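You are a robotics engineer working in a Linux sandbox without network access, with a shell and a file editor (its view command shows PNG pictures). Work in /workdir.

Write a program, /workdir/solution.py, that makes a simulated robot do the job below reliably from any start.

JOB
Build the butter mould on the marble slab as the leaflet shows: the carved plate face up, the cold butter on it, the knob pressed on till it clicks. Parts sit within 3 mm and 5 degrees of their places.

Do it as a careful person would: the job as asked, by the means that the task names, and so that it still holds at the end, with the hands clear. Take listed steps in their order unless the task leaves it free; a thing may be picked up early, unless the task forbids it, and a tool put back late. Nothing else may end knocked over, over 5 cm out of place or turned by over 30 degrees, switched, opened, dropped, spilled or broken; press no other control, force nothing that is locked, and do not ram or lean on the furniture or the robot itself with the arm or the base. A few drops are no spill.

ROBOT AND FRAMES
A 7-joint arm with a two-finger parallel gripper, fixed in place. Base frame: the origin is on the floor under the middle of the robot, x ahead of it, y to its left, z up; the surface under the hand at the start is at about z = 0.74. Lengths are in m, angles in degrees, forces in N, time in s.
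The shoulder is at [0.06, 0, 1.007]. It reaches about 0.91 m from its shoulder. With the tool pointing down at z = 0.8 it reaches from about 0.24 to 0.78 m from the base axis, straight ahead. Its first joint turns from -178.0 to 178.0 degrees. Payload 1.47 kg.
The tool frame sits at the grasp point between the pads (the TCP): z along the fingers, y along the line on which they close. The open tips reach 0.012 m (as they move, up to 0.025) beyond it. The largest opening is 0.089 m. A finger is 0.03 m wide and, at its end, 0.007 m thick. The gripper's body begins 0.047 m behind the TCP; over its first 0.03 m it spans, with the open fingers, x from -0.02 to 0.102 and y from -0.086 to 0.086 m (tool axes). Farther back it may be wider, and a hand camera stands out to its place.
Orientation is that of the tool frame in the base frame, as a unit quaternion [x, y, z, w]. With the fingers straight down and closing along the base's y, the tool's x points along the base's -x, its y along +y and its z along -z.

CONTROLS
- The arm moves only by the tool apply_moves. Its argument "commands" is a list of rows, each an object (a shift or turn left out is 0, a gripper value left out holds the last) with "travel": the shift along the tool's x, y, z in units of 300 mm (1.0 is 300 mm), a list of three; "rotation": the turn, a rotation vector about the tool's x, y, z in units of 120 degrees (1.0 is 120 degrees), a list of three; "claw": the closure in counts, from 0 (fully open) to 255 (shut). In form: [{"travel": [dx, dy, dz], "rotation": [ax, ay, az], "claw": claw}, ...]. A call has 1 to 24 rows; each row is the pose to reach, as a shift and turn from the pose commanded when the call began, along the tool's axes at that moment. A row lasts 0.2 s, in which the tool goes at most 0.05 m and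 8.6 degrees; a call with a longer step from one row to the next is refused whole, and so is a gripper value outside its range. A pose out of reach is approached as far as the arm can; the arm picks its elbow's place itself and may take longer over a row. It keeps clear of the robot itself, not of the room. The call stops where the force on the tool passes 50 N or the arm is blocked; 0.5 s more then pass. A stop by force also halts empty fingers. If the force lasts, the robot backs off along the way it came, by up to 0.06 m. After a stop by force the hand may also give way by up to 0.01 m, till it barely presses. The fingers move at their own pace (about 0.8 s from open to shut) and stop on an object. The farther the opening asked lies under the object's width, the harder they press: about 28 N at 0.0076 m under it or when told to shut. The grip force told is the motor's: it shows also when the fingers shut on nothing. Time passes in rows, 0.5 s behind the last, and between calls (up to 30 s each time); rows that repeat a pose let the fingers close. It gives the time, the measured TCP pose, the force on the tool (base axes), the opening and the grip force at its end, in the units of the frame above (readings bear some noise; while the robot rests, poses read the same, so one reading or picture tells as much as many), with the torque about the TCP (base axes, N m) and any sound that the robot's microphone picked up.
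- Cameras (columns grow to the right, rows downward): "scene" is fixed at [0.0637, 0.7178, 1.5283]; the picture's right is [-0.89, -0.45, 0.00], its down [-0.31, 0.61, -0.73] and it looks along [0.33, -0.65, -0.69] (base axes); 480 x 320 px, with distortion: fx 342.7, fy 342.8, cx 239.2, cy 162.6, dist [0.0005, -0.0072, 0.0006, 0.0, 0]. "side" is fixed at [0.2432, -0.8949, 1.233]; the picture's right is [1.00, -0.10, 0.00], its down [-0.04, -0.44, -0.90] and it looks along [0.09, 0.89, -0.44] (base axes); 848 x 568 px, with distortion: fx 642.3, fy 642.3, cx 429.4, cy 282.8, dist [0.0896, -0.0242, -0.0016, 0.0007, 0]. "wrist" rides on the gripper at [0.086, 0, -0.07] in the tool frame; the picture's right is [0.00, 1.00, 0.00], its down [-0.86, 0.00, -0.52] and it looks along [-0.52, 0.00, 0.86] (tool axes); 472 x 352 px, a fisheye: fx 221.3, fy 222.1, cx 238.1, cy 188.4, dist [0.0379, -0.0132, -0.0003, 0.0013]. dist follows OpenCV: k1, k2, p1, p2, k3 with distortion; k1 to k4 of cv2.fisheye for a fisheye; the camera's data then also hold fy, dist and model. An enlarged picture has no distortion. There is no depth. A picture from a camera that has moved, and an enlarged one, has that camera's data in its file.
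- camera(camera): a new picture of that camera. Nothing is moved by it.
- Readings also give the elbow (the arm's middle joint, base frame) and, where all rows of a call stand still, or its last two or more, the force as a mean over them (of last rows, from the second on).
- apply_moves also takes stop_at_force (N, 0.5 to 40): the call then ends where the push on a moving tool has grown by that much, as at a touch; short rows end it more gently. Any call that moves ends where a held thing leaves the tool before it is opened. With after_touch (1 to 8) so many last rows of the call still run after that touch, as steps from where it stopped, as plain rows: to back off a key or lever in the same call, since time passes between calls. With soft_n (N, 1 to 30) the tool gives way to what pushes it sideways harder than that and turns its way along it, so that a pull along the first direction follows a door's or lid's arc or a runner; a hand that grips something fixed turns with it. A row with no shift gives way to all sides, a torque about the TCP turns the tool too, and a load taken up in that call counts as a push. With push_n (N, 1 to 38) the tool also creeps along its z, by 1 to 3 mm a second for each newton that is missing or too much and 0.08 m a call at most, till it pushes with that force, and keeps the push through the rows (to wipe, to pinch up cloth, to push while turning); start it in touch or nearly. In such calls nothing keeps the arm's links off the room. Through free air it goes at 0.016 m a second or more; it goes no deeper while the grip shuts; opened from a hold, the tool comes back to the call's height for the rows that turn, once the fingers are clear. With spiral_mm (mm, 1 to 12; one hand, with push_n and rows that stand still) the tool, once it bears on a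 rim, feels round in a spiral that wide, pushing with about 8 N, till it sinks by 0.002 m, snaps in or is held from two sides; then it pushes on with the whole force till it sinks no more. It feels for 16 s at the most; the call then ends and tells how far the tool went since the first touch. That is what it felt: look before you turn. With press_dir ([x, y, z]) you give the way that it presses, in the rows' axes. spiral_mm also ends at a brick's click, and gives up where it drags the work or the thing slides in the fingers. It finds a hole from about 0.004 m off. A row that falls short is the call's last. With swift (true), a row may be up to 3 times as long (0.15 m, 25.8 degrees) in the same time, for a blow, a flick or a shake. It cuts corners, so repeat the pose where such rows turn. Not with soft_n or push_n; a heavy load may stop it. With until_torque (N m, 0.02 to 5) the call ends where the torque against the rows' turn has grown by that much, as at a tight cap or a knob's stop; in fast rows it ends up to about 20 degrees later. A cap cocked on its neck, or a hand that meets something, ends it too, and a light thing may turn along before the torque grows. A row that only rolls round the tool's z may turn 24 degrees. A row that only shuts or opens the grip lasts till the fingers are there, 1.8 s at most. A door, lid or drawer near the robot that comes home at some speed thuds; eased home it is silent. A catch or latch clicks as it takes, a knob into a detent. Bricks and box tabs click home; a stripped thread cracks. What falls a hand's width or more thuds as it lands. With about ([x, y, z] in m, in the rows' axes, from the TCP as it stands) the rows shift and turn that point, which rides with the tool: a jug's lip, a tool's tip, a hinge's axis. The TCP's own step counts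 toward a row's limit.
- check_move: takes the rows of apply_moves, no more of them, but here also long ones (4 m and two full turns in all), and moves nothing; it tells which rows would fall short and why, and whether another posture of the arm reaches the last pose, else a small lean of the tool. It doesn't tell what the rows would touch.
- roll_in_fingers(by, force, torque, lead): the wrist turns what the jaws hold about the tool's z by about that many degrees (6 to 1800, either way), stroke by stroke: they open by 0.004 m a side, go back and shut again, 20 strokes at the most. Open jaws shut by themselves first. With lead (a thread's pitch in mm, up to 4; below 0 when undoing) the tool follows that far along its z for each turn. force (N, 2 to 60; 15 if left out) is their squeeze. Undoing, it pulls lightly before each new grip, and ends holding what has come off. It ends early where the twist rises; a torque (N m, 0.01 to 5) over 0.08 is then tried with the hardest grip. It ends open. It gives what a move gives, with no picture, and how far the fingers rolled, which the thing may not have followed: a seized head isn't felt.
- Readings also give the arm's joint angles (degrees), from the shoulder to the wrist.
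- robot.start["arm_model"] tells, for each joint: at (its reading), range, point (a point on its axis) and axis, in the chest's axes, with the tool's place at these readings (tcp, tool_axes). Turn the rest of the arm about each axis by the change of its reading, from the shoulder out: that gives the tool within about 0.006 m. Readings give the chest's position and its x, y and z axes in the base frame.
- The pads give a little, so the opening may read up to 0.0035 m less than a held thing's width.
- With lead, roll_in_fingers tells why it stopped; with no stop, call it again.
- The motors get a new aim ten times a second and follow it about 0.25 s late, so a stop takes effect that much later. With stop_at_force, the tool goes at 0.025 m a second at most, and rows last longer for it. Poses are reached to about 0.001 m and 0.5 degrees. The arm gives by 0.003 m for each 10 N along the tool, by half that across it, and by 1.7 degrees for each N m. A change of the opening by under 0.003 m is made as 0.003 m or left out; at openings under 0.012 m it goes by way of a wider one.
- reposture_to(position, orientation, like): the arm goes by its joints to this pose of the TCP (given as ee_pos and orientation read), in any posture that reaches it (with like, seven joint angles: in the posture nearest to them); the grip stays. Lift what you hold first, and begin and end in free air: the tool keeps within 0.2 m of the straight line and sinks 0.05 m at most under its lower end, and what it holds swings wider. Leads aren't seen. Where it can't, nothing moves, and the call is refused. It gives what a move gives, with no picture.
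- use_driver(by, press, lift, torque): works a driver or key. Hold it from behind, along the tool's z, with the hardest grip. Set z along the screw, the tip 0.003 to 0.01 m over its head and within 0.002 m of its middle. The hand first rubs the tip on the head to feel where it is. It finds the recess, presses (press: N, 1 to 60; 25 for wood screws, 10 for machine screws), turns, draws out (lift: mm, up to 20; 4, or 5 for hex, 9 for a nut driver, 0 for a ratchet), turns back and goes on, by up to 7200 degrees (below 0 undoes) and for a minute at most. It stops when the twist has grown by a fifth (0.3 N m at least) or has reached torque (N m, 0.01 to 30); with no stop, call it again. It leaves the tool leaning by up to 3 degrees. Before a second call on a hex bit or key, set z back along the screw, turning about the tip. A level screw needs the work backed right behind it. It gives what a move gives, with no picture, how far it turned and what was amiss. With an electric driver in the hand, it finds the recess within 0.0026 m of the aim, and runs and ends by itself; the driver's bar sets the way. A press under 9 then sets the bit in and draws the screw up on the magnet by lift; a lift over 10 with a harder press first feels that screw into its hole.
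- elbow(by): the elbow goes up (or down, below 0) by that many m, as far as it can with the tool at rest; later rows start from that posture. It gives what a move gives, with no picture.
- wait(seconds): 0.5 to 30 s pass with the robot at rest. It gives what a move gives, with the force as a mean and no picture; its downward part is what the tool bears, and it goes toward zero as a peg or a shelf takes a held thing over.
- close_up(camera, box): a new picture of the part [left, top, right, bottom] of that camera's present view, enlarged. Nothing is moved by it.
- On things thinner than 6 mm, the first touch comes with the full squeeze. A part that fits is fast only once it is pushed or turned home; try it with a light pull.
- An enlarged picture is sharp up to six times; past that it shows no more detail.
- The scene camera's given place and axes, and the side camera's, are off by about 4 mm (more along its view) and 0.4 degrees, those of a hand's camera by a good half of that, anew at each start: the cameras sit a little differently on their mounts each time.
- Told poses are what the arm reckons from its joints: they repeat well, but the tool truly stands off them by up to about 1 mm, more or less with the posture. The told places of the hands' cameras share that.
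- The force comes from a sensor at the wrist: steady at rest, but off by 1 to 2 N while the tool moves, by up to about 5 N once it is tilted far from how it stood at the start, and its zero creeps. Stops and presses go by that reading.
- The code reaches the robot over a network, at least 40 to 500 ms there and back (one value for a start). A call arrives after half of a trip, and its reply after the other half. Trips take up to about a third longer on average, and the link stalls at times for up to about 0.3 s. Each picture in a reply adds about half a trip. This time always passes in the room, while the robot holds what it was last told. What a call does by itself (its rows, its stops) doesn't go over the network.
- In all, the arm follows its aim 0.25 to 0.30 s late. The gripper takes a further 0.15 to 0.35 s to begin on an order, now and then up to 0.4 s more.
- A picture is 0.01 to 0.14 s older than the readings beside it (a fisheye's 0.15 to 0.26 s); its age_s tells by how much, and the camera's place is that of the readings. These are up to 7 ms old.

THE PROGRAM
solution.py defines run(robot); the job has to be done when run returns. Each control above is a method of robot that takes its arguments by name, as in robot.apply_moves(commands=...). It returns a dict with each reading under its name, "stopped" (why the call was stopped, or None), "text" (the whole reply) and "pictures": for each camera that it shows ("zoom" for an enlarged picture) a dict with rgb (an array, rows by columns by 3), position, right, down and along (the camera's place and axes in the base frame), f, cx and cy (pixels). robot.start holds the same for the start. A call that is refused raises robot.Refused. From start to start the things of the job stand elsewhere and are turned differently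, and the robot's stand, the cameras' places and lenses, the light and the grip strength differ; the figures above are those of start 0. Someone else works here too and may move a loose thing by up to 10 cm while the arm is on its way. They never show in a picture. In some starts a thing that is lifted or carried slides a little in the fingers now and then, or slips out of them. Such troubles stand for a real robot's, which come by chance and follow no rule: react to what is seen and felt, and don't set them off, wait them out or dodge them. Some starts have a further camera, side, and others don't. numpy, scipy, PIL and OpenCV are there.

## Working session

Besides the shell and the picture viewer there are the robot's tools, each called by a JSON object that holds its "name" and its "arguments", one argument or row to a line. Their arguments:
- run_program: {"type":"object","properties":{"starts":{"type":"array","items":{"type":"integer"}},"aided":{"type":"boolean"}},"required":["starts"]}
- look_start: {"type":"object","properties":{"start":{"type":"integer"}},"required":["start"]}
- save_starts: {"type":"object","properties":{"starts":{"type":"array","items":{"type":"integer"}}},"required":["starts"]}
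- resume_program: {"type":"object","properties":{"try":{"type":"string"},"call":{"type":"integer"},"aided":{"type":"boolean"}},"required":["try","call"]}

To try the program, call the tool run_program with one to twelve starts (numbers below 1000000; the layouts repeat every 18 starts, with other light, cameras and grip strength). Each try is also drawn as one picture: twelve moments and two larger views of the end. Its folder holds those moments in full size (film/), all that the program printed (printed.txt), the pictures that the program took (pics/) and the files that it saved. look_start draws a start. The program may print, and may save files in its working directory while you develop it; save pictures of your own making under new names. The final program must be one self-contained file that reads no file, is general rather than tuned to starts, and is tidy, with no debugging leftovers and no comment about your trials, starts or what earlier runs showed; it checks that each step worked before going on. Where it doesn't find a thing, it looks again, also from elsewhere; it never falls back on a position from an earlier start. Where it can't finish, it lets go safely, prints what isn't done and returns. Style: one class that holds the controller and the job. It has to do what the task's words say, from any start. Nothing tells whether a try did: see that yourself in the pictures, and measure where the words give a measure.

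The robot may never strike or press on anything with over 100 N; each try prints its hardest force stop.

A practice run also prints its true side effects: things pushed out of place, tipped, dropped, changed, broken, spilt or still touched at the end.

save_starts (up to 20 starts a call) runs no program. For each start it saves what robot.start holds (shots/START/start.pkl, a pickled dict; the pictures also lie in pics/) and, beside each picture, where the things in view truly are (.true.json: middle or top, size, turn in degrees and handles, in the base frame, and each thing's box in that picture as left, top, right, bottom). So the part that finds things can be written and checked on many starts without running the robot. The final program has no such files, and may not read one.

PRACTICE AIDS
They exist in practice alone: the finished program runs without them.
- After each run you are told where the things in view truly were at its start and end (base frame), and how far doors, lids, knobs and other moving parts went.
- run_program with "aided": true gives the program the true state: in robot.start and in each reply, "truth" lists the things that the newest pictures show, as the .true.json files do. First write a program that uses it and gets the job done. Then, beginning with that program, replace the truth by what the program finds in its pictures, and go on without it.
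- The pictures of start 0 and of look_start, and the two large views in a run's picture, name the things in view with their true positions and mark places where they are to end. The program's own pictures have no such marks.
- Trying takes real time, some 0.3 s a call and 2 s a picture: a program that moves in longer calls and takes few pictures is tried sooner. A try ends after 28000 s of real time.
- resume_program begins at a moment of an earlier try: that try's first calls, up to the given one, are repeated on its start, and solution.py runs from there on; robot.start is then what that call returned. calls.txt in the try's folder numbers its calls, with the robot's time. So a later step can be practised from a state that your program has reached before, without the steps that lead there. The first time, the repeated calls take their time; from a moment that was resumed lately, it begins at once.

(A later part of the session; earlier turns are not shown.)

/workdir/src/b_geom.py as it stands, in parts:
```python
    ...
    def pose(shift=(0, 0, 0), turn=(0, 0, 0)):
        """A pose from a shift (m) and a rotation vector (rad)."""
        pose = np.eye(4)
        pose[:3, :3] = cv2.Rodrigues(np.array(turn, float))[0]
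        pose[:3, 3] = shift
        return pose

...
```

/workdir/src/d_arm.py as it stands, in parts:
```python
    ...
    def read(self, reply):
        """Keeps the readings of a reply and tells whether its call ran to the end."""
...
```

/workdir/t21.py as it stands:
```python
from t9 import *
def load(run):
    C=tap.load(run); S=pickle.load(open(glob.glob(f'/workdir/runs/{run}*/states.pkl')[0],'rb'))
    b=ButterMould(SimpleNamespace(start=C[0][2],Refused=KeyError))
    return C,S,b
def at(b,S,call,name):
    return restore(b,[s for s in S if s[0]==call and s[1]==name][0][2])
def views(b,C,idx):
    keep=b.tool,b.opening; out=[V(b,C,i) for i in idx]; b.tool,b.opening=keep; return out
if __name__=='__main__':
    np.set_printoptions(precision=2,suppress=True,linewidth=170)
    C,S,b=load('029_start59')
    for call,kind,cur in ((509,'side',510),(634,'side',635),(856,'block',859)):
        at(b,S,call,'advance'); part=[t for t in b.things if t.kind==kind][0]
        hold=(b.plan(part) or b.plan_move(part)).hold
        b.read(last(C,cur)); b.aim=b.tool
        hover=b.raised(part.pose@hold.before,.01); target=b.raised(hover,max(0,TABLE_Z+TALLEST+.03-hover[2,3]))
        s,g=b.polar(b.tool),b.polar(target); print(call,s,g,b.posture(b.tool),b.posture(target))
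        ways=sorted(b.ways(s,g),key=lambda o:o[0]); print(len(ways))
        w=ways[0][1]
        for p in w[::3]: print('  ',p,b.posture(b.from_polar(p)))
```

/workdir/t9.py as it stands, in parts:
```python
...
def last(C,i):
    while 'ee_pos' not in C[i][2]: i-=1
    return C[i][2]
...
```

{"name": "run_program", "arguments": {
  "starts": [72,73,74,75,76,77,78,79,80,81,82,83],
  "aided": true
}}

```text
start 72: the program ran to its end; ended at 693 s after 353 calls; force stops 0; side effects: none; picture: runs/032_start72/film.png
truly, at the start (base frame, m): marble slab middle [0.471, 0.11, 0.761], turned 80.0 degrees; grooved side middle [0.311, 0.238, 0.773], turned 108.0 degrees; end board middle [0.624, 0.295, 0.773], turned -79.0 degrees; brass staple middle [0.555, -0.271, 0.752], turned -127.0 degrees; grooved side middle [0.519, 0.47, 0.773], turned 9.0 degrees; end board middle [0.543, 0.372, 0.773], turned -54.0 degrees; brass staple middle [0.287, -0.132, 0.752], turned -89.0 degrees; carved plate middle [0.505, -0.132, 0.746], turned 128.0 degrees; cold butter middle [0.342, -0.404, 0.765], turned 58.0 degrees; pressing block middle [0.304, 0.046, 0.756], turned -73.0 degrees; wooden knob middle [0.279, -0.06, 0.757], turned -127.0 degrees; staple rest middle [0.46, -0.26, 0.751], turned -90.0 degrees; leaflet middle [0.708, 0.04, 0.873], turned -84.0 degrees; butter tile middle [0.335, -0.319, 0.743], turned -86.0 degrees
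truly, at the end (base frame, m): marble slab middle [0.471, 0.11, 0.761], turned 80.0 degrees; grooved side middle [0.436, 0.116, 0.797], turned 80.0 degrees; end board middle [0.482, 0.168, 0.797], turned -100.0 degrees; brass staple middle [0.457, 0.033, 0.826], turned -100.0 degrees; grooved side middle [0.506, 0.104, 0.797], turned -100.0 degrees; end board middle [0.46, 0.052, 0.797], turned -100.0 degrees; brass staple middle [0.485, 0.187, 0.826], turned -100.0 degrees; carved plate middle [0.47, 0.11, 0.77], turned 80.0 degrees; cold butter middle [0.472, 0.111, 0.797], turned 81.0 degrees; pressing block middle [0.472, 0.111, 0.834], turned -100.0 degrees; wooden knob middle [0.472, 0.111, 0.859], turned -108.0 degrees; leaflet middle [0.708, 0.04, 0.873], turned -84.0 degrees
The butter mould is built.

start 73: the program ran to its end; ended at 659 s after 409 calls; force stops 0; side effects: none; picture: runs/032_start73/film.png
truly, at the start (base frame, m): marble slab middle [0.253, 0.358, 0.761], turned 126.0 degrees; grooved side middle [0.009, 0.518, 0.773], turned -60.0 degrees; end board middle [0.118, 0.72, 0.773], turned -6.0 degrees; brass staple middle [0.41, 0.435, 0.752], turned 176.0 degrees; grooved side middle [0.231, 0.617, 0.773], turned -137.0 degrees; end board middle [0.089, 0.644, 0.773], turned -58.0 degrees; brass staple middle [0.661, 0.308, 0.752], turned 57.0 degrees; carved plate middle [0.382, 0.118, 0.746], turned 142.0 degrees; cold butter middle [0.553, 0.098, 0.767], turned -150.0 degrees; pressing block middle [0.34, 0.573, 0.756], turned 114.0 degrees; wooden knob middle [0.512, 0.388, 0.757], turned -157.0 degrees; leaflet middle [0.437, 0.715, 0.873], turned -45.0 degrees
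truly, at the end (base frame, m): marble slab middle [0.253, 0.358, 0.761], turned 126.0 degrees; grooved side middle [0.282, 0.379, 0.797], turned -54.0 degrees; end board middle [0.289, 0.311, 0.797], turned -54.0 degrees; brass staple middle [0.299, 0.296, 0.826], turned 126.0 degrees; grooved side middle [0.225, 0.337, 0.797], turned 126.0 degrees; end board middle [0.218, 0.406, 0.797], turned -55.0 degrees; brass staple middle [0.207, 0.421, 0.826], turned -54.0 degrees; carved plate middle [0.253, 0.358, 0.77], turned 126.0 degrees; cold butter middle [0.254, 0.359, 0.797], turned -53.0 degrees; pressing block middle [0.254, 0.359, 0.834], turned 126.0 degrees; wooden knob middle [0.254, 0.359, 0.859], turned -151.0 degrees
Looking again: the staple slipped out of the fingers.
Looking again: the staple is not where it was.
The butter mould is built.

start 74: the program ran to its end; ended at 956 s after 475 calls; force stops 0; side effects: none; picture: runs/032_start74/film.png
truly, at the start (base frame, m): marble slab middle [0.529, -0.078, 0.761], turned 1.0 degrees; grooved side middle [0.486, 0.152, 0.773], turned 48.0 degrees; end board middle [0.599, 0.105, 0.773], turned -93.0 degrees; brass staple middle [0.551, -0.228, 0.752], turned 72.0 degrees; grooved side middle [0.439, 0.324, 0.773], turned 134.0 degrees; end board middle [0.575, 0.029, 0.773], turned -85.0 degrees; brass staple middle [0.654, -0.346, 0.752], turned -125.0 degrees; carved plate middle [0.445, -0.333, 0.746], turned 30.0 degrees; cold butter middle [0.411, -0.55, 0.766], turned 46.0 degrees; pressing block middle [0.544, -0.338, 0.756], turned -89.0 degrees; wooden knob middle [0.363, -0.231, 0.757], turned 168.0 degrees; butter tile middle [0.426, -0.478, 0.743], turned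 -87.0 degrees; staple rest middle [0.56, -0.46, 0.751], turned -90.0 degrees
truly, at the end (base frame, m): marble slab middle [0.529, -0.078, 0.761], turned 1.0 degrees; grooved side middle [0.529, -0.043, 0.797], turned 1.0 degrees; end board middle [0.471, -0.079, 0.797], turned -179.0 degrees; brass staple middle [0.608, -0.077, 0.826], turned 0.0 degrees; grooved side middle [0.53, -0.114, 0.797], turned -179.0 degrees; end board middle [0.589, -0.077, 0.797], turned -179.0 degrees; brass staple middle [0.452, -0.079, 0.826], turned -179.0 degrees; carved plate middle [0.529, -0.078, 0.77], turned 1.0 degrees; cold butter middle [0.53, -0.079, 0.797], turned -179.0 degrees; pressing block middle [0.53, -0.078, 0.834], turned 1.0 degrees; wooden knob middle [0.53, -0.078, 0.859], turned -162.0 degrees; leaflet middle [0.846, -0.01, 0.873], turned -83.0 degrees
Looking again: the staple slipped out of the fingers.
Looking again: the staple slipped out of the fingers.
The butter mould is built.

start 75: the program ran to its end; ended at 469 s after 306 calls; force stops 0; side effects: none; picture: runs/032_start75/film.png
truly, at the start (base frame, m): marble slab middle [0.446, 0.06, 0.761], turned 176.0 degrees; grooved side middle [0.332, 0.28, 0.773], turned 81.0 degrees; end board middle [0.563, 0.309, 0.773], turned -70.0 degrees; brass staple middle [0.411, -0.171, 0.752], turned -59.0 degrees; grooved side middle [0.577, 0.403, 0.773], turned 175.0 degrees; end board middle [0.458, 0.203, 0.773], turned -70.0 degrees; brass staple middle [0.343, -0.388, 0.756], turned -105.0 degrees; carved plate middle [0.31, -0.125, 0.746], turned 89.0 degrees; cold butter middle [0.669, -0.318, 0.761], turned 86.0 degrees; pressing block middle [0.538,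 -0.347, 0.756], turned 101.0 degrees; wooden knob middle [0.278, -0.237, 0.757], turned 69.0 degrees; staple rest middle [0.46, -0.36, 0.751], turned -90.0 degrees; butter tile middle [0.358, -0.404, 0.743], turned -93.0 degrees; leaflet middle [0.768, 0.017, 0.873], turned -77.0 degrees
truly, at the end (base frame, m): marble slab middle [0.446, 0.06, 0.761], turned 176.0 degrees; grooved side middle [0.449, 0.095, 0.797], turned -4.0 degrees; end board middle [0.506, 0.057, 0.797], turned 176.0 degrees; brass staple middle [0.368, 0.066, 0.826], turned -4.0 degrees; grooved side middle [0.444, 0.025, 0.797], turned 176.0 degrees; end board middle [0.387, 0.063, 0.797], turned -4.0 degrees; brass staple middle [0.524, 0.054, 0.826], turned -5.0 degrees; carved plate middle [0.446, 0.061, 0.77], turned 175.0 degrees; cold butter middle [0.446, 0.06, 0.797], turned 176.0 degrees; pressing block middle [0.447, 0.06, 0.834], turned 176.0 degrees; wooden knob middle [0.447, 0.06, 0.859], turned 125.0 degrees; leaflet middle [0.768, 0.017, 0.873], turned -77.0 degrees; staple rest middle [0.46, -0.36, 0.751], turned -90.0 degrees
The butter mould is built.

start 76: the program ran to its end; ended at 625 s after 360 calls; force stops 0; side effects: none; picture: runs/032_start76/film.png
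truly, at the start (base frame, m): marble slab middle [0.463, 0.092, 0.761], turned -16.0 degrees; grooved side middle [0.426, 0.353, 0.773], turned -86.0 degrees; end board middle [0.63, 0.251, 0.773], turned -61.0 degrees; brass staple middle [0.642, -0.114, 0.752], turned -3.0 degrees; grooved side middle [0.338, 0.326, 0.773], turned -107.0 degrees; end board middle [0.51, 0.297, 0.773], turned -102.0 degrees; brass staple middle [0.552, -0.426, 0.752], turned -61.0 degrees; carved plate middle [0.393, -0.115, 0.746], turned -62.0 degrees; cold butter middle [0.3, -0.355, 0.765], turned 92.0 degrees; pressing block middle [0.517, -0.16, 0.756], turned -40.0 degrees; wooden knob middle [0.687, -0.345, 0.757], turned 109.0 degrees; staple rest middle [0.51, -0.31, 0.751], turned -90.0 degrees; butter tile middle [0.352, -0.315, 0.743], turned -86.0 degrees
truly, at the end (base frame, m): marble slab middle [0.463, 0.092, 0.761], turned -16.0 degrees; grooved side middle [0.473, 0.126, 0.797], turned -16.0 degrees; end board middle [0.407, 0.109, 0.797], turned -16.0 degrees; brass staple middle [0.388, 0.114, 0.826], turned -16.0 degrees; grooved side middle [0.454, 0.059, 0.797], turned 164.0 degrees; end board middle [0.521, 0.076, 0.797], turned 164.0 degrees; brass staple middle [0.538, 0.07, 0.826], turned -16.0 degrees; carved plate middle [0.464, 0.092, 0.77], turned -16.0 degrees; cold butter middle [0.463, 0.092, 0.797], turned 163.0 degrees; pressing block middle [0.464, 0.093, 0.834], turned -16.0 degrees; wooden knob middle [0.464, 0.093, 0.859], turned 153.0 degrees; leaflet middle [0.791, -0.035, 0.873], turned -89.0 degrees; staple rest middle [0.51, -0.31, 0.751], turned -90.0 degrees; butter tile middle [0.352, -0.315, 0.743], turned -86.0 degrees
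Looking again: the plate does not go in.
The butter mould is built.

start 77: the program ran to its end; ended at 963 s after 555 calls; force stops 0; side effects: none; picture: runs/032_start77/film.png
truly, at the start (base frame, m): marble slab middle [0.55, 0.002, 0.761], turned -111.0 degrees; grooved side middle [0.367, 0.014, 0.773], turned 97.0 degrees; end board middle [0.589, 0.299, 0.773], turned -83.0 degrees; brass staple middle [0.473, -0.49, 0.756], turned -175.0 degrees; grooved side middle [0.431, 0.216, 0.773], turned 20.0 degrees; end board middle [0.591, 0.194, 0.773], turned -101.0 degrees; brass staple middle [0.676, -0.298, 0.752], turned 99.0 degrees; carved plate middle [0.477, -0.278, 0.746], turned 41.0 degrees; cold butter middle [0.351, -0.453, 0.761], turned 88.0 degrees; pressing block middle [0.756, -0.376, 0.756], turned -178.0 degrees; wooden knob middle [0.607, -0.202, 0.757], turned -143.0 degrees; leaflet middle [0.871, -0.103, 0.873], turned -86.0 degrees
truly, at the end (base frame, m): marble slab middle [0.55, 0.002, 0.761], turned -111.0 degrees; grooved side middle [0.517, 0.015, 0.797], turned 69.0 degrees; end board middle [0.571, 0.058, 0.797], turned -111.0 degrees; brass staple middle [0.521, -0.07, 0.826], turned -110.0 degrees; grooved side middle [0.582, -0.01, 0.797], turned -111.0 degrees; end board middle [0.529, -0.052, 0.797], turned -110.0 degrees; brass staple middle [0.577, 0.075, 0.826], turned -111.0 degrees; carved plate middle [0.55, 0.002, 0.77], turned 69.0 degrees; cold butter middle [0.552, 0.003, 0.797], turned 69.0 degrees; pressing block middle [0.551, 0.003, 0.834], turned -111.0 degrees; wooden knob middle [0.551, 0.003, 0.859], turned -134.0 degrees; leaflet middle [0.871, -0.103, 0.873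], turned -86.0 degrees
Looking again: the staple does not go in.
Looking again: the staple slipped out of the fingers.
Looking again: the staple slipped out of the fingers.
The butter mould is built.

start 78: the program ran to its end; ended at 666 s after 388 calls; force stops 0; side effects: none; picture: runs/032_start78/film.png
truly, at the start (base frame, m): marble slab middle [0.514, -0.004, 0.761], turned 90.0 degrees; grooved side middle [0.547, 0.339, 0.773], turned 180.0 degrees; end board middle [0.475, 0.24, 0.773], turned -111.0 degrees; brass staple middle [0.344, -0.207, 0.752], turned 105.0 degrees; grooved side middle [0.342, 0.189, 0.773], turned 103.0 degrees; end board middle [0.467, 0.187, 0.773], turned -93.0 degrees; brass staple middle [0.637, -0.311, 0.752], turned 113.0 degrees; carved plate middle [0.525, -0.252, 0.746], turned -178.0 degrees; cold butter middle [0.35, -0.38, 0.766], turned 173.0 degrees; pressing block middle [0.36, -0.048, 0.756], turned -131.0 degrees; wooden knob middle [0.66, -0.14, 0.757], turned -30.0 degrees
truly, at the end (base frame, m): marble slab middle [0.514, -0.004, 0.761], turned 90.0 degrees; grooved side middle [0.55, -0.003, 0.797], turned -90.0 degrees; end board middle [0.515, -0.063, 0.797], turned -89.0 degrees; brass staple middle [0.515, -0.082, 0.826], turned 91.0 degrees; grooved side middle [0.48, -0.004, 0.797], turned 90.0 degrees; end board middle [0.514, 0.055, 0.797], turned -90.0 degrees; brass staple middle [0.514, 0.075, 0.826], turned -89.0 degrees; carved plate middle [0.514, -0.004, 0.77], turned -90.0 degrees; cold butter middle [0.515, -0.005, 0.797], turned -89.0 degrees; pressing block middle [0.514, -0.004, 0.834], turned -90.0 degrees; wooden knob middle [0.514, -0.004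, 0.859], turned 1.0 degrees; leaflet middle [0.825, -0.074, 0.873], turned -95.0 degrees; butter tile middle [0.403, -0.369, 0.743], turned -103.0 degrees; staple rest middle [0.51, -0.41, 0.751], turned -90.0 degrees
Looking again: the plate does not go in.
The butter mould is built.

start 79: the program ran to its end; ended at 669 s after 363 calls; force stops 0; side effects: none; picture: runs/032_start79/film.png
truly, at the start (base frame, m): marble slab middle [0.434, 0.1, 0.761], turned -20.0 degrees; grooved side middle [0.321, 0.317, 0.773], turned -57.0 degrees; end board middle [0.505, 0.412, 0.773], turned -101.0 degrees; brass staple middle [0.514, -0.279, 0.756], turned -147.0 degrees; grooved side middle [0.447, 0.363, 0.773], turned -90.0 degrees; end board middle [0.529, 0.313, 0.773], turned -60.0 degrees; brass staple middle [0.269, -0.189, 0.752], turned 27.0 degrees; carved plate middle [0.394, -0.125, 0.746], turned -104.0 degrees; cold butter middle [0.305, -0.349, 0.766], turned 68.0 degrees; pressing block middle [0.626, -0.223, 0.756], turned 67.0 degrees; wooden knob middle [0.606, -0.075, 0.757], turned 177.0 degrees; staple rest middle [0.465, -0.296, 0.751], turned -105.0 degrees; butter tile middle [0.359, -0.282, 0.743], turned -94.0 degrees
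truly, at the end (base frame, m): marble slab middle [0.434, 0.1, 0.761], turned -20.0 degrees; grooved side middle [0.447, 0.133, 0.797], turned -21.0 degrees; end board middle [0.491, 0.08, 0.797], turned 159.0 degrees; brass staple middle [0.362, 0.127, 0.826], turned -20.0 degrees; grooved side middle [0.423, 0.067, 0.797], turned 159.0 degrees; end board middle [0.379, 0.12, 0.797], turned -20.0 degrees; brass staple middle [0.509, 0.073, 0.826], turned -20.0 degrees; carved plate middle [0.435, 0.1, 0.77], turned -21.0 degrees; cold butter middle [0.435, 0.1, 0.797], turned 160.0 degrees; pressing block middle [0.435, 0.1, 0.834], turned 159.0 degrees; wooden knob middle [0.435, 0.1, 0.859], turned -173.0 degrees; leaflet middle [0.751, 0.227, 0.873], turned -86.0 degrees
Looking again: the staple is not where it was.
The butter mould is built.

start 80: the program ran to its end; ended at 497 s after 296 calls; force stops 0; side effects: none; picture: runs/032_start80/film.png
truly, at the start (base frame, m): marble slab middle [0.472, 0.066, 0.761], turned -169.0 degrees; grooved side middle [0.392, 0.374, 0.773], turned -107.0 degrees; end board middle [0.6, 0.348, 0.773], turned -88.0 degrees; brass staple middle [0.51, -0.214, 0.752], turned -149.0 degrees; grooved side middle [0.466, 0.295, 0.773], turned -91.0 degrees; end board middle [0.523, 0.2, 0.773], turned -89.0 degrees; brass staple middle [0.545, -0.084, 0.752], turned -127.0 degrees; carved plate middle [0.61, -0.321, 0.746], turned -95.0 degrees; cold butter middle [0.305, -0.169, 0.761], turned -90.0 degrees; pressing block middle [0.429, -0.102, 0.756], turned 8.0 degrees; wooden knob middle [0.422, -0.505, 0.757], turned 174.0 degrees; leaflet middle [0.807, -0.071, 0.873], turned -91.0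 degrees; staple rest middle [0.51, -0.36, 0.751], turned -90.0 degrees; butter tile middle [0.39, -0.37, 0.743], turned -90.0 degrees
truly, at the end (base frame, m): marble slab middle [0.472, 0.066, 0.761], turned -169.0 degrees; grooved side middle [0.479, 0.033, 0.797], turned -169.0 degrees; end board middle [0.415, 0.056, 0.797], turned -169.0 degrees; brass staple middle [0.397, 0.052, 0.826], turned -169.0 degrees; grooved side middle [0.466, 0.101, 0.797], turned 11.0 degrees; end board middle [0.531, 0.078, 0.797], turned -169.0 degrees; brass staple middle [0.549, 0.082, 0.826], turned -169.0 degrees; carved plate middle [0.472, 0.067, 0.77], turned 11.0 degrees; cold butter middle [0.473, 0.066, 0.797], turned 11.0 degrees; pressing block middle [0.474, 0.067, 0.834], turned 11.0 degrees; wooden knob middle [0.474, 0.067, 0.859], turned -115.0 degrees; leaflet middle [0.807, -0.071, 0.873], turned -91.0 degrees; staple rest middle [0.51, -0.36, 0.751], turned -90.0 degrees
The butter mould is built.

start 81: the program ran to its end; ended at 617 s after 329 calls; force stops 0; side effects: none; picture: runs/032_start81/film.png
truly, at the start (base frame, m): marble slab middle [0.381, 0.091, 0.761], turned -84.0 degrees; grooved side middle [0.48, 0.465, 0.773], turned 77.0 degrees; end board middle [0.568, 0.427, 0.773], turned -68.0 degrees; brass staple middle [0.698, -0.274, 0.752], turned 136.0 degrees; grooved side middle [0.658, 0.367, 0.773], turned 89.0 degrees; end board middle [0.514, 0.295, 0.773], turned -86.0 degrees; brass staple middle [0.43, -0.38, 0.752], turned -47.0 degrees; carved plate middle [0.603, -0.066, 0.746], turned -165.0 degrees; cold butter middle [0.315, -0.285, 0.765], turned -175.0 degrees; pressing block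 middle [0.537, 0.185, 0.756], turned -114.0 degrees; wooden knob middle [0.403, -0.175, 0.757], turned -177.0 degrees; staple rest middle [0.51, -0.26, 0.751], turned -90.0 degrees; butter tile middle [0.389, -0.3, 0.743], turned -89.0 degrees
truly, at the end (base frame, m): marble slab middle [0.381, 0.091, 0.761], turned -84.0 degrees; grooved side middle [0.415, 0.095, 0.797], turned -84.0 degrees; end board middle [0.375, 0.15, 0.797], turned -84.0 degrees; brass staple middle [0.387, 0.014, 0.826], turned 96.0 degrees; grooved side middle [0.345, 0.088, 0.797], turned 96.0 degrees; end board middle [0.386, 0.032, 0.797], turned -84.0 degrees; brass staple middle [0.372, 0.169, 0.826], turned 96.0 degrees; carved plate middle [0.381, 0.092, 0.77], turned -85.0 degrees; cold butter middle [0.381, 0.091, 0.797], turned -84.0 degrees; pressing block middle [0.38, 0.091, 0.834], turned -84.0 degrees; wooden knob middle [0.38, 0.091, 0.859], turned -141.0 degrees
The butter mould is built.

start 82: the program ran to its end; ended at 976 s after 467 calls; force stops 0; side effects: none; picture: runs/032_start82/film.png
truly, at the start (base frame, m): marble slab middle [0.591, -0.147, 0.761], turned -84.0 degrees; grooved side middle [0.419, 0.275, 0.773], turned 116.0 degrees; end board middle [0.718, 0.221, 0.773], turned -100.0 degrees; brass staple middle [0.666, -0.362, 0.752], turned -13.0 degrees; grooved side middle [0.515, 0.219, 0.773], turned -99.0 degrees; end board middle [0.585, 0.179, 0.773], turned -103.0 degrees; brass staple middle [0.556, -0.534, 0.752], turned 10.0 degrees; carved plate middle [0.375, -0.282, 0.746], turned -84.0 degrees; cold butter middle [0.421, -0.127, 0.761], turned 121.0 degrees; pressing block middle [0.357, -0.492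, 0.756], turned -91.0 degrees; wooden knob middle [0.401, 0.034, 0.757], turned 165.0 degrees
truly, at the end (base frame, m): marble slab middle [0.591, -0.147, 0.761], turned -84.0 degrees; grooved side middle [0.557, -0.151, 0.797], turned 96.0 degrees; end board middle [0.597, -0.206, 0.797], turned -84.0 degrees; brass staple middle [0.6, -0.225, 0.826], turned 96.0 degrees; grooved side middle [0.626, -0.144, 0.797], turned -84.0 degrees; end board middle [0.585, -0.089, 0.797], turned -84.0 degrees; brass staple middle [0.583, -0.07, 0.826], turned 96.0 degrees; carved plate middle [0.591, -0.147, 0.77], turned -84.0 degrees; cold butter middle [0.592, -0.147, 0.797], turned 96.0 degrees; pressing block middle [0.592, -0.148, 0.834], turned 97.0 degrees; wooden knob middle [0.592, -0.148, 0.859], turned 104.0 degrees; leaflet middle [0.861, -0.035, 0.873], turned -95.0 degrees; staple rest middle [0.56, -0.41, 0.751], turned -90.0 degrees; butter tile middle [0.44, -0.42, 0.743], turned -90.0 degrees
Looking again: the block slipped out of the fingers.
Looking again: the knob slipped out of the fingers.
Looking again: the knob slipped out of the fingers.
The butter mould is built.

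start 83: the program ran to its end; ended at 581 s after 304 calls; force stops 0; side effects: none; picture: runs/032_start83/film.png
truly, at the start (base frame, m): marble slab middle [0.535, -0.033, 0.761], turned 85.0 degrees; grooved side middle [0.404, 0.099, 0.773], turned -85.0 degrees; end board middle [0.512, 0.239, 0.773], turned -60.0 degrees; brass staple middle [0.303, -0.38, 0.752], turned 121.0 degrees; grooved side middle [0.444, 0.367, 0.773], turned -143.0 degrees; end board middle [0.586, 0.177, 0.773], turned -104.0 degrees; brass staple middle [0.334, -0.112, 0.752], turned 57.0 degrees; carved plate middle [0.347, -0.261, 0.746], turned 70.0 degrees; cold butter middle [0.487, -0.533, 0.761], turned 14.0 degrees; pressing block middle [0.514, -0.263, 0.756], turned -61.0 degrees; wooden knob middle [0.621, -0.22, 0.757], turned -105.0 degrees; staple rest middle [0.51, -0.41, 0.751], turned -90.0 degrees; butter tile middle [0.39, -0.42, 0.743], turned -90.0 degrees; leaflet middle [0.811, -0.022, 0.873], turned -85.0 degrees
truly, at the end (base frame, m): marble slab middle [0.535, -0.033, 0.761], turned 85.0 degrees; grooved side middle [0.57, -0.037, 0.797], turned -95.0 degrees; end board middle [0.528, -0.092, 0.797], turned -95.0 degrees; brass staple middle [0.527, -0.111, 0.826], turned 84.0 degrees; grooved side middle [0.5, -0.03, 0.797], turned 85.0 degrees; end board middle [0.54, 0.026, 0.797], turned -95.0 degrees; brass staple middle [0.542, 0.044, 0.826], turned 84.0 degrees; carved plate middle [0.535, -0.033, 0.77], turned 85.0 degrees; cold butter middle [0.536, -0.032, 0.797], turned 85.0 degrees; pressing block middle [0.535, -0.033, 0.834], turned -96.0 degrees; wooden knob middle [0.535, -0.033, 0.859], turned -80.0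 degrees; leaflet middle [0.811, -0.022, 0.873], turned -85.0 degrees
The butter mould is built.
```

```bash
cd /workdir && for s in 76 78; do echo == $s; awk '/PLAN plate/{p=1} p{print} /BUILT plate/{exit}' runs/032_start$s/log.txt | grep -v "review\|stopped" | cut -c1-130 | head -50; done
```

```text
== 76
  35 PLAN plate 0.0676 [-0.00 -0.00 25.12 0.00 180.00 0.00] 0.068 0 0
  40 refit plate 0.943 [-0.37 -0.20 -0.03 0.01 -0.09 -0.00]
  42 refit plate 0.951 [-0.45 -0.14 -0.04 0.01 -0.10 0.02]
  46 grip 50.2 9.8
  47 held 0.928 [-0.31 -0.62 -0.23 -0.01 -0.07 0.14]
  51 held 0.925 [0.63 0.41 -0.10 0.08 -0.18 0.08]
  51 mould 0.836 [-0.71 -0.41 -0.31 0.01 -0.05 0.00]
  54 lowered -2 0.691 0.452 [0.1, 0.2, 0.2]
  56 lowered -2 0.816 0.453 [0.2, 0.2, 0.6]
  58 lowered -2 0.787 0.452 [0.3, 0.0, 0.2]
  60 lowered -2 0.988 0.353 [-0.2, 0.1, 0.6]
  62 lowered -2 0.832 0.453 [0.3, -0.1, 0.5]
  64 lowered -2 0.967 0.353 [0.2, -0.1, 0.3]
  66 lowered -2 0.869 0.253 [-0.2, 0.1, 0.6]
  68 lowered -2 0.832 0.353 [0.1, 0.2, 0.0]
  70 lowered -2 1.27 0.253 [0.1, 0.3, -0.1]
  71 INTERRUPTED the plate does not go in
  73 held 0.913 [-0.01 -0.38 -0.66 -0.00 -0.24 -0.17]
  76 held 0.95 [-0.09 0.11 0.57 0.02 0.05 0.10]
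  78 put down [-0.24 -0.26 0.14 0.01 0.00 -0.22] [-0.1, 0.2, -0.2]
  81 refit plate 0.952 [-0.04 -0.01 0.02 -0.00 -0.09 -0.26]
  99 PLAN plate 1.02 [-3.22 -0.00 26.98 0.00 172.00 0.00] 0.068 0 0
 102 refit plate 0.953 [-0.05 0.05 0.05 -0.01 -0.06 0.07]
 104 refit plate 0.95 [-0.25 -0.22 0.05 -0.00 -0.11 -0.02]
 108 grip 50.2 9.5
 109 held 0.93 [-0.08 -0.80 -0.30 -0.01 0.04 0.01]
 113 held 0.92 [0.40 0.34 0.06 0.07 -0.28 0.15]
 113 mould 0.905 [-0.45 -0.72 -0.45 0.02 -0.02 -0.04]
 116 lowered -2 0.49 0.225 [0.1, -0.1, 0.1]
 118 lowered -2 0.366 0.125 [0.2, -0.3, 0.0]
 122 mould 0.87 [-0.13 0.37 -0.18 0.00 -0.05 0.09]
 122 inspect plate 0.929 [-0.36 -0.33 0.12 -0.00 -0.05 -0.15]
 122 BUILT plate 0.465 0.117 False
== 78
  34 PLAN plate 0.919 [0.00 0.00 25.12 180.00 0.00 0.00] 0.068 0 0
  39 refit plate 0.946 [-0.54 -0.38 -0.39 0.00 -0.10 0.15]
  41 refit plate 0.937 [0.41 0.23 -0.62 -0.01 -0.10 0.04]
  45 grip 50 10
  46 held 0.91 [-0.51 0.91 -0.46 0.01 0.24 0.21]
  50 held 0.88 [0.00 -0.41 0.11 0.01 -0.20 -0.07]
  50 mould 0.882 [0.10 0.31 -0.11 -0.02 0.02 -0.01]
  53 lowered -1.5 0.501 -0.394 [0.0, 0.1, 0.1]
  55 lowered -1.5 0.299 -0.494 [-0.2, 0.1, 0.0]
  59 mould 0.855 [-0.16 -0.09 -0.21 -0.01 0.02 0.01]
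  59 inspect plate 0.941 [0.80 -0.07 -0.25 0.00 -0.04 0.02]
  59 PLAN plate 0.000147 [0.00 0.00 25.12 180.00 0.00 0.00] 0.068 0 0
  64 refit plate 0.937 [0.00 -0.00 -0.30 -0.01 -0.03 -0.06]
  66 refit plate 0.938 [-0.15 0.20 -0.02 0.00 0.07 0.04]
  70 grip 50 9.3
  71 held 0.911 [0.07 0.79 -0.48 0.00 -0.04 0.10]
  75 held 0.882 [-0.29 -0.08 0.46 -0.05 0.15 -0.00]
  75 mould 0.877 [0.13 0.20 0.05 -0.02 0.03 -0.05]
  78 lowered -2 0.574 -0.538 [0.1, -0.2, -0.4]
  80 lowered -2 0.574 -0.837 [0.1, -0.2, 0.0]
  82 lowered -2 0.974 -0.638 [0.1, -0.4, -0.2]
  84 lowered -2 1.08 -0.738 [0.0, -0.2, -0.2]
  86 lowered -2 1.08 -0.638 [0.2, -0.2, -0.3]
  88 lowered -2 0.869 -0.639 [0.2, 0.0, -0.1]
  90 lowered -2 1.27 -0.639 [0.2, -0.3, -0.3]
  92 lowered -2 1.07 -0.639 [0.4, -0.1, -0.3]
  94 lowered -2 1.07 -0.638 [0.3, -0.4, -0.2]
  95 INTERRUPTED the plate does not go in
  97 held 0.797 [-0.06 -0.15 -0.80 -0.00 -0.29 0.06]
 100 held 0.947 [0.06 0.00 0.94 -0.10 0.48 -0.09]
 102 put down [-0.00 -0.11 -0.33 -0.07 -0.04 -0.03] [0.2, -0.1, 0.3]
 105 refit plate 0.945 [0.25 -0.60 -0.28 0.00 0.01 -0.04]
 123 PLAN plate 0.00798 [-0.00 -0.00 25.12 0.00 180.00 0.00] 0.068 0 0
 127 refit plate 0.938 [0.47 -0.19 -0.22 -0.01 0.01 0.12]
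 129 refit plate 0.918 [-0.46 -0.32 -0.59 -0.00 0.08 -0.06]
 133 grip 50 9.6
 134 held 0.889 [0.09 -1.02 -0.32 0.00 0.12 -0.12]
 138 held 0.882 [1.03 0.41 -0.14 0.09 -0.41 0.26]
 138 mould 0.899 [0.76 -0.65 -0.46 0.01 -0.03 -0.06]
 141 lowered -2 1.17 -0.544 [0.1, -0.3, 0.3]
 143 lowered -2 0.198 -0.542 [0.3, -0.4, 0.5]
 147 mould 0.878 [-0.11 -0.07 -0.32 0.00 -0.03 0.05]
 147 inspect plate 0.898 [-0.28 0.16 -0.15 0.01 0.04 -0.30]
 147 BUILT plate 0.429 -0.15 False
```

```bash
cd /workdir && cat > st.py <<'E'
import glob,re,sys
for f in sorted(glob.glob(f'runs/{sys.argv[1]}*/log.txt')):
    L=open(f).read().split('\n'); on=False
    print(f)
    out=[]
    for l in L:
        if ' PLAN ' in l or ' MOVE ' in l:
            if out: print('   ',' '.join(out)); out=[]
            on=f' {sys.argv[2]} ' in l
            if on: out=[' '.join(l.split()[:2])]
        if on:
            m=re.match(r'\s*(\d+) held (\S+) \[(.*)\]',l)
            if m:
                v=[float(x) for x in m.group(3).split()]; out.append(f"H{m.group(2)[1:4]}({v[0]:.1f},{v[1]:.1f},{v[2]:.1f},p{v[4]:.1f})")
            m=re.match(r'\s*(\d+) lowered (\S+) (\S+) (\S+)',l)
            if m: out.append(f"L{float(m.group(4)):.1f}")
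    if out: print('   ',' '.join(out))
E
python3 st.py 032 staple
```

```text
runs/032_start72/log.txt
    237 PLAN H.83(0.1,-0.4,0.4,p-0.1) H.88(-0.0,0.3,0.2,p0.1) L6.6
    262 PLAN H.83(-0.0,0.4,0.3,p-0.1) H.84(-0.1,-0.1,-0.6,p0.2) L5.7
runs/032_start73/log.txt
    178 PLAN H.83(0.0,-0.5,-0.0,p-0.2)
    210 PLAN H.82(-0.0,0.8,-0.4,p0.1) H.86(0.1,-0.6,-1.9,p-0.1) L3.3
    232 MOVE H.82(0.2,0.6,-0.6,p-0.4) H.84(-0.0,0.1,-0.1,p-0.1)
    271 MOVE H.83(0.1,0.4,0.5,p0.1) H.91(-0.2,-0.1,0.1,p0.0)
    292 MOVE H.74(-0.0,-0.4,-0.1,p-0.0) H.85(0.3,-0.2,-0.1,p-0.0)
    313 PLAN H.81(0.2,0.5,0.3,p-0.4) H.87(-0.2,-0.2,-0.2,p0.6) L6.0
runs/032_start74/log.txt
    198 PLAN H.85(0.1,-0.5,-0.2,p-0.4) H.90(-0.0,0.1,0.2,p0.1) L5.7
    222 PLAN H.87(0.1,-0.4,-0.8,p-0.3)
    263 MOVE H.86(0.0,-0.5,0.5,p0.0) H.88(-0.6,0.4,-0.2,p0.0)
    286 MOVE H.82(-0.1,0.2,-0.3,p0.1) H.87(-0.1,-0.3,0.0,p0.0)
    307 PLAN H.87(-0.1,0.3,-0.3,p0.3)
    346 MOVE H.88(0.4,-0.2,0.5,p-0.2) H.9(-0.5,0.1,-0.1,p-0.0)
    367 MOVE H.77(-0.4,-0.7,0.1,p0.0) H.84(0.3,0.5,-0.1,p-0.1)
    386 PLAN H.86(-0.1,0.1,-0.7,p0.4) H.87(-0.3,0.1,0.3,p0.5) L5.0
runs/032_start75/log.txt
    188 PLAN H.83(0.1,0.5,-0.2,p-0.2) H.89(-0.2,-0.2,-0.2,p0.7) L5.4
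    213 PLAN H.85(-0.0,-0.5,-0.7,p0.1) H.90(0.1,0.1,0.3,p-0.3) L6.0
runs/032_start76/log.txt
    245 PLAN H.74(-0.0,1.4,-0.1,p0.1) H.89(-0.1,-0.9,-0.1,p0.3) L6.6
    270 PLAN H.85(-0.0,0.5,-0.2,p0.2) H.89(0.0,0.1,0.2,p0.0) L6.0
runs/032_start77/log.txt
    183 PLAN H.74(-0.0,-0.4,1.4,p0.0) H.76(0.2,-0.2,-0.2,p-0.6) L17.2 H.77(0.2,-0.0,-0.4,p-0.4) L16.3 H.78(0.1,0.2,-0.2,p-0.4) L15.5 H.8(0.2,-0.1,-0.4,p-0.5) L15.0 H.79(0.1,0.2,-0.3,p-0.4) L14.8 L13.9 H.79(0.1,-0.1,-0.2,p-0.3) L13.0 L13.0 H.80(0.0,0.1,-0.1,p-0.1) L13.2 L12.7 H.80(-0.0,-0.1,-0.3,p-0.0) L12.8 L12.6 H.80(-0.0,0.1,0.0,p0.0) L13.4 L12.8 H.79(-0.0,-0.2,0.1,p-0.1) H.83(2.1,-0.4,-4.1,p-5.8) H.83(-0.0,0.3,0.5,p0.0)
    274 PLAN H.85(0.1,-0.4,-0.4,p-0.2)
    313 PLAN H.84(-0.1,0.5,-0.1,p0.3) H.9(0.0,-0.4,-0.9,p-0.1) L5.3
    336 MOVE H.88(0.1,0.3,-0.3,p-0.2) H.91(0.6,-0.1,0.0,p0.1)
    357 MOVE H.76(0.6,0.5,0.2,p-0.1) H.87(-0.4,-0.4,-0.1,p0.1)
    379 PLAN H.86(0.1,-0.5,-0.7,p-0.3)
    422 MOVE H.82(0.6,0.1,0.0,p-0.1) H.88(-0.4,-0.2,-0.2,p0.1)
    441 MOVE H.75(0.9,0.3,-0.0,p-0.0) H.84(-0.8,-0.5,-0.2,p0.1)
    461 PLAN H.82(-0.1,-0.2,-0.6,p-0.0) H.89(0.2,0.1,0.4,p-0.3) L5.6
runs/032_start78/log.txt
    274 PLAN H.84(-0.2,0.9,0.1,p0.4) H.88(0.0,-0.3,-0.7,p-0.0) L6.4
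    298 PLAN H.85(-0.0,-0.8,-0.0,p-0.0) H.85(0.1,0.3,-0.2,p-0.3) L6.7
runs/032_start79/log.txt
    186 PLAN
    212 PLAN H.77(-0.0,-1.1,-0.3,p0.1) H.90(0.0,1.0,1.1,p-0.1) L6.9
    234 MOVE H.80(0.6,-0.1,0.4,p-0.1) H.85(-0.1,0.1,0.1,p0.0)
    255 MOVE H.80(0.1,0.5,-0.2,p0.1) H.88(0.1,-0.2,0.5,p-0.2)
    274 PLAN H.84(0.1,0.5,0.1,p-0.1) H.87(-0.0,0.1,0.0,p0.2) L7.6
runs/032_start80/log.txt
    181 PLAN H.83(0.0,-0.3,-0.1,p-0.2) H.90(-0.0,-0.0,-0.2,p0.1) L6.5
    205 PLAN H.84(0.1,-0.1,0.1,p-0.1) H.86(0.1,-0.1,0.1,p-0.4) L15.4 H.88(-0.1,-0.1,0.1,p0.3) L6.2
runs/032_start81/log.txt
    205 PLAN H.84(0.0,0.4,-0.2,p0.1) H.91(-0.2,0.5,0.5,p0.4) L6.0
    230 PLAN H.86(0.0,-0.6,0.5,p-0.1) H.88(-0.1,0.1,-5.9,p0.2) L15.7 H.87(0.1,0.1,-0.2,p-0.1) L1.4
runs/032_start82/log.txt
    214 PLAN H.85(-0.2,-0.6,-0.1,p0.1) H.88(0.2,0.3,-0.5,p-0.2) L6.4
    238 PLAN H.84(0.2,-0.9,-0.2,p0.0) H.88(0.3,0.7,-0.3,p-0.1) L5.7
runs/032_start83/log.txt
    182 PLAN H.84(0.1,-0.6,-0.5,p-0.5) H.87(0.2,-0.5,0.1,p-0.4) L5.4
    208 PLAN H.87(-0.1,1.0,-0.6,p0.3) H.89(0.0,-0.5,0.5,p-0.1) L6.5
```

```bash
cd /workdir && cat > t33.py <<'E'
from t21 import *
np.set_printoptions(precision=2,suppress=True,linewidth=170)
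for run,lo,hi in (('032_start76',52,70),('032_start78',76,94)):
    C,S,b=load(run); print(run)
    def T(r): return b.pose(r['ee_pos'],Rotation.from_quat(r['orientation']).as_rotvec())
    ref=T(last(C,lo))
    for i in range(lo,hi+1):
        n,k,r=C[i]; c=k['commands'][-1]; 
        print(i,len(k['commands']),'cmd',np.r_[np.multiply(c.get('travel',[0]*3),300),np.multiply(c.get('rotation',[0]*3),120)],'at',b.mmdeg(np.linalg.inv(ref)@T(r)),r['joint angles'],(r['stopped'] or '')[:20])
E
python3 t33.py
```

```text
032_start76
52 2 cmd [0 0 0 0 0 0] at [ 0.  0.  0.  0. -0. -0.] [9.7, 3.8, 3.1, 140.4, -0.6, 35.6, 29.6] 
53 6 cmd [ 1.15 -0.78 23.27  0.04  0.12  0.15] at [ 0.87 -0.8  23.11  0.26  0.19  0.47] [9.7, 7.2, 3.1, 141.1, -0.7, 31.1, 30.2] 
54 3 cmd [ 0.04  0.04  6.1  -0.1  -0.03 -0.08] at [ 1.27 -1.13 26.91  0.26  0.19  0.47] [9.7, 7.9, 3.1, 141.1, -0.8, 30.5, 30.2] stopped in row 3: th
55 2 cmd [-0.04  0.15 -3.55 -0.1  -0.03 -0.08] at [ 0.82 -0.99 23.11  0.26  0.19  0.47] [9.7, 7.3, 3.1, 141.1, -0.8, 31.1, 30.2] 
56 3 cmd [ 0.07  0.12  6.1  -0.1  -0.03 -0.08] at [ 1.78 -1.17 26.91  0.26  0.19  0.47] [9.7, 8.0, 3.1, 141.0, -0.8, 30.5, 30.2] stopped in row 3: th
57 2 cmd [-0.24  0.17 -3.55 -0.1  -0.03 -0.08] at [ 1.13 -0.98 23.01  0.26  0.19  0.47] [9.7, 7.3, 3.1, 141.1, -0.8, 31.1, 30.2] 
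58 3 cmd [-0.06  0.11  6.14 -0.1  -0.03 -0.08] at [ 1.25 -1.22 26.91  0.26  0.19  0.47] [9.7, 8.0, 3.1, 141.0, -0.8, 30.5, 30.2] stopped in row 3: th
59 2 cmd [-0.02  0.18 -3.55 -0.1  -0.03 -0.08] at [ 1.07 -1.17 24.01  0.26  0.19  0.47] [9.7, 7.4, 3.1, 141.1, -0.8, 31.0, 30.2] 
60 3 cmd [-0.03  0.19  5.74 -0.1  -0.03 -0.08] at [ 1.6  -1.43 27.01  0.24  0.08  0.47] [9.7, 8.0, 3.1, 140.9, -0.8, 30.5, 30.2] stopped in row 3: th
61 2 cmd [-0.17  0.27 -3.65 -0.09  0.01 -0.08] at [ 1.   -0.73 22.91  0.26  0.19  0.47] [9.7, 7.3, 3.1, 141.1, -0.8, 31.1, 30.2] 
62 3 cmd [-0.01  0.01  6.18 -0.1  -0.03 -0.08] at [ 1.75 -1.27 26.91  0.26  0.19  0.47] [9.7, 8.0, 3.1, 141.0, -0.8, 30.5, 30.2] stopped in row 3: th
63 2 cmd [-0.23  0.2  -3.55 -0.1  -0.03 -0.08] at [ 1.26 -1.23 23.91  0.26  0.19  0.47] [9.7, 7.4, 3.1, 141.0, -0.8, 31.0, 30.2] 
64 3 cmd [-0.11  0.21  5.78 -0.1  -0.03 -0.08] at [ 1.51 -1.4  27.01  0.26  0.19  0.47] [9.7, 8.0, 3.1, 141.0, -0.9, 30.5, 30.2] stopped in row 3: th
65 2 cmd [-0.13  0.26 -3.65 -0.1  -0.03 -0.08] at [ 1.2  -1.1  23.01  0.26  0.19  0.47] [9.7, 7.3, 3.1, 141.0, -0.8, 31.1, 30.2] 
66 3 cmd [-0.09  0.16  6.14 -0.1  -0.03 -0.08] at [ 1.73 -1.36 27.11  0.13  0.1   0.47] [9.7, 8.1, 3.1, 140.9, -0.8, 30.5, 30.2] stopped in row 3: th
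67 2 cmd [-0.22  0.24 -3.75 -0.05  0.   -0.08] at [ 1.49 -1.19 23.51  0.26  0.19  0.47] [9.7, 7.4, 3.1, 141.0, -0.8, 31.1, 30.2] 
68 3 cmd [-0.2   0.2   5.94 -0.1  -0.03 -0.08] at [ 1.75 -1.27 27.01  0.26  0.19  0.47] [9.7, 8.1, 3.1, 140.9, -0.9, 30.5, 30.2] stopped in row 3: th
69 2 cmd [-0.23  0.2  -3.65 -0.1  -0.03 -0.08] at [ 1.61 -1.12 23.31  0.26  0.19  0.47] [9.7, 7.4, 3.1, 141.0, -0.8, 31.1, 30.2] 
70 3 cmd [-0.25  0.17  6.02 -0.1  -0.03 -0.08] at [ 2.23 -1.41 27.11  0.26  0.19  0.47] [9.7, 8.1, 3.1, 140.9, -0.9, 30.5, 30.2] stopped in row 3: th
032_start78
76 2 cmd [0 0 0 0 0 0] at [ 0.  0.  0. -0.  0.  0.] [-13.1, 11.1, 12.7, 131.1, -4.1, 38.1, -88.2] 
77 6 cmd [ 0.38 -0.29 23.23  0.04  0.1   0.19] at [ 0.03  0.07 23.1   0.08 -0.08  0.49] [-12.7, 14.2, 12.1, 131.6, -5.3, 34.6, -86.8] 
78 3 cmd [ 0.11 -0.14  5.94 -0.01  0.06 -0.03] at [ 0.44  0.07 27.5   0.08 -0.08  0.65] [-12.6, 14.9, 12.0, 131.7, -5.6, 33.8, -86.5] stopped in row 3: th
79 2 cmd [-0.04 -0.15 -4.54 -0.01  0.06 -0.1 ] at [ 0.44 -0.23 22.8   0.08 -0.08  0.65] [-12.7, 14.2, 12.2, 131.7, -5.3, 34.5, -86.7] 
80 3 cmd [-0.05 -0.02  6.06 -0.01  0.06 -0.1 ] at [ 0.54  0.07 27.8   0.08 -0.08  0.65] [-12.6, 14.9, 12.0, 131.7, -5.6, 33.8, -86.5] stopped in row 3: th
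81 2 cmd [-0.09 -0.15 -4.84 -0.01  0.06 -0.1 ] at [ 0.53 -0.12 22.6   0.08 -0.08  0.65] [-12.7, 14.2, 12.2, 131.6, -5.3, 34.6, -86.7] 
82 3 cmd [-0.09 -0.06  6.14 -0.01  0.06 -0.1 ] at [ 0.53  0.47 27.6   0.08 -0.08  0.65] [-12.6, 14.9, 12.0, 131.6, -5.6, 33.8, -86.5] stopped in row 3: th
83 2 cmd [-0.08 -0.31 -4.64 -0.01  0.06 -0.1 ] at [ 0.43  0.07 22.8   0.08 -0.08  0.65] [-12.7, 14.2, 12.2, 131.6, -5.4, 34.6, -86.7] 
84 3 cmd [-0.05 -0.14  6.06 -0.01  0.06 -0.1 ] at [ 0.63  0.57 27.7   0.08 -0.08  0.65] [-12.6, 15.0, 12.0, 131.6, -5.7, 33.9, -86.5] stopped in row 3: th
85 2 cmd [-0.12 -0.35 -4.74 -0.01  0.06 -0.1 ] at [ 0.63  0.28 22.8   0.08 -0.08  0.65] [-12.7, 14.2, 12.2, 131.5, -5.4, 34.6, -86.7] 
86 3 cmd [-0.13 -0.22  6.06 -0.01  0.06 -0.1 ] at [ 0.63  0.57 27.6   0.08 -0.08  0.65] [-12.6, 15.0, 12.0, 131.6, -5.7, 33.9, -86.4] stopped in row 3: th
87 2 cmd [-0.12 -0.35 -4.64 -0.01  0.06 -0.1 ] at [ 0.83  0.18 22.9   0.08 -0.08  0.49] [-12.7, 14.3, 12.2, 131.5, -5.4, 34.6, -86.7] 
88 3 cmd [-0.21 -0.18  6.02 -0.01  0.06 -0.03] at [-0.07  0.36 27.6   0.08 -0.08  0.65] [-12.6, 14.9, 12.0, 131.6, -5.6, 33.9, -86.6] stopped in row 3: th
89 2 cmd [ 0.16 -0.27 -4.64 -0.01  0.06 -0.1 ] at [-0.07  0.07 22.6   0.08 -0.08  0.65] [-12.7, 14.2, 12.2, 131.6, -5.3, 34.6, -86.8] 
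90 3 cmd [ 0.15 -0.14  6.14 -0.01  0.06 -0.1 ] at [ 0.03  0.76 27.6   0.08 -0.08  0.65] [-12.6, 15.0, 12.0, 131.6, -5.7, 33.9, -86.5] stopped in row 3: th
91 2 cmd [ 0.12 -0.43 -4.64 -0.01  0.06 -0.1 ] at [ 0.13  0.17 23.    0.08 -0.08  0.65] [-12.7, 14.3, 12.2, 131.5, -5.4, 34.6, -86.7] 
92 3 cmd [ 0.07 -0.18  5.98 -0.01  0.06 -0.1 ] at [ 0.23  0.56 27.6   0.08 -0.08  0.65] [-12.6, 15.0, 12.0, 131.6, -5.7, 33.9, -86.5] stopped in row 3: th
93 2 cmd [ 0.04 -0.35 -4.64 -0.01  0.06 -0.1 ] at [ 0.13  0.27 22.9   0.08 -0.08  0.65] [-12.7, 14.3, 12.2, 131.6, -5.4, 34.6, -86.7] 
94 3 cmd [ 0.07 -0.22  6.02 -0.01  0.06 -0.1 ] at [ 0.33  0.57 27.6   0.08 -0.08  0.65] [-12.6, 15.0, 12.1, 131.6, -5.7, 33.9, -86.5] stopped in row 3: th
```

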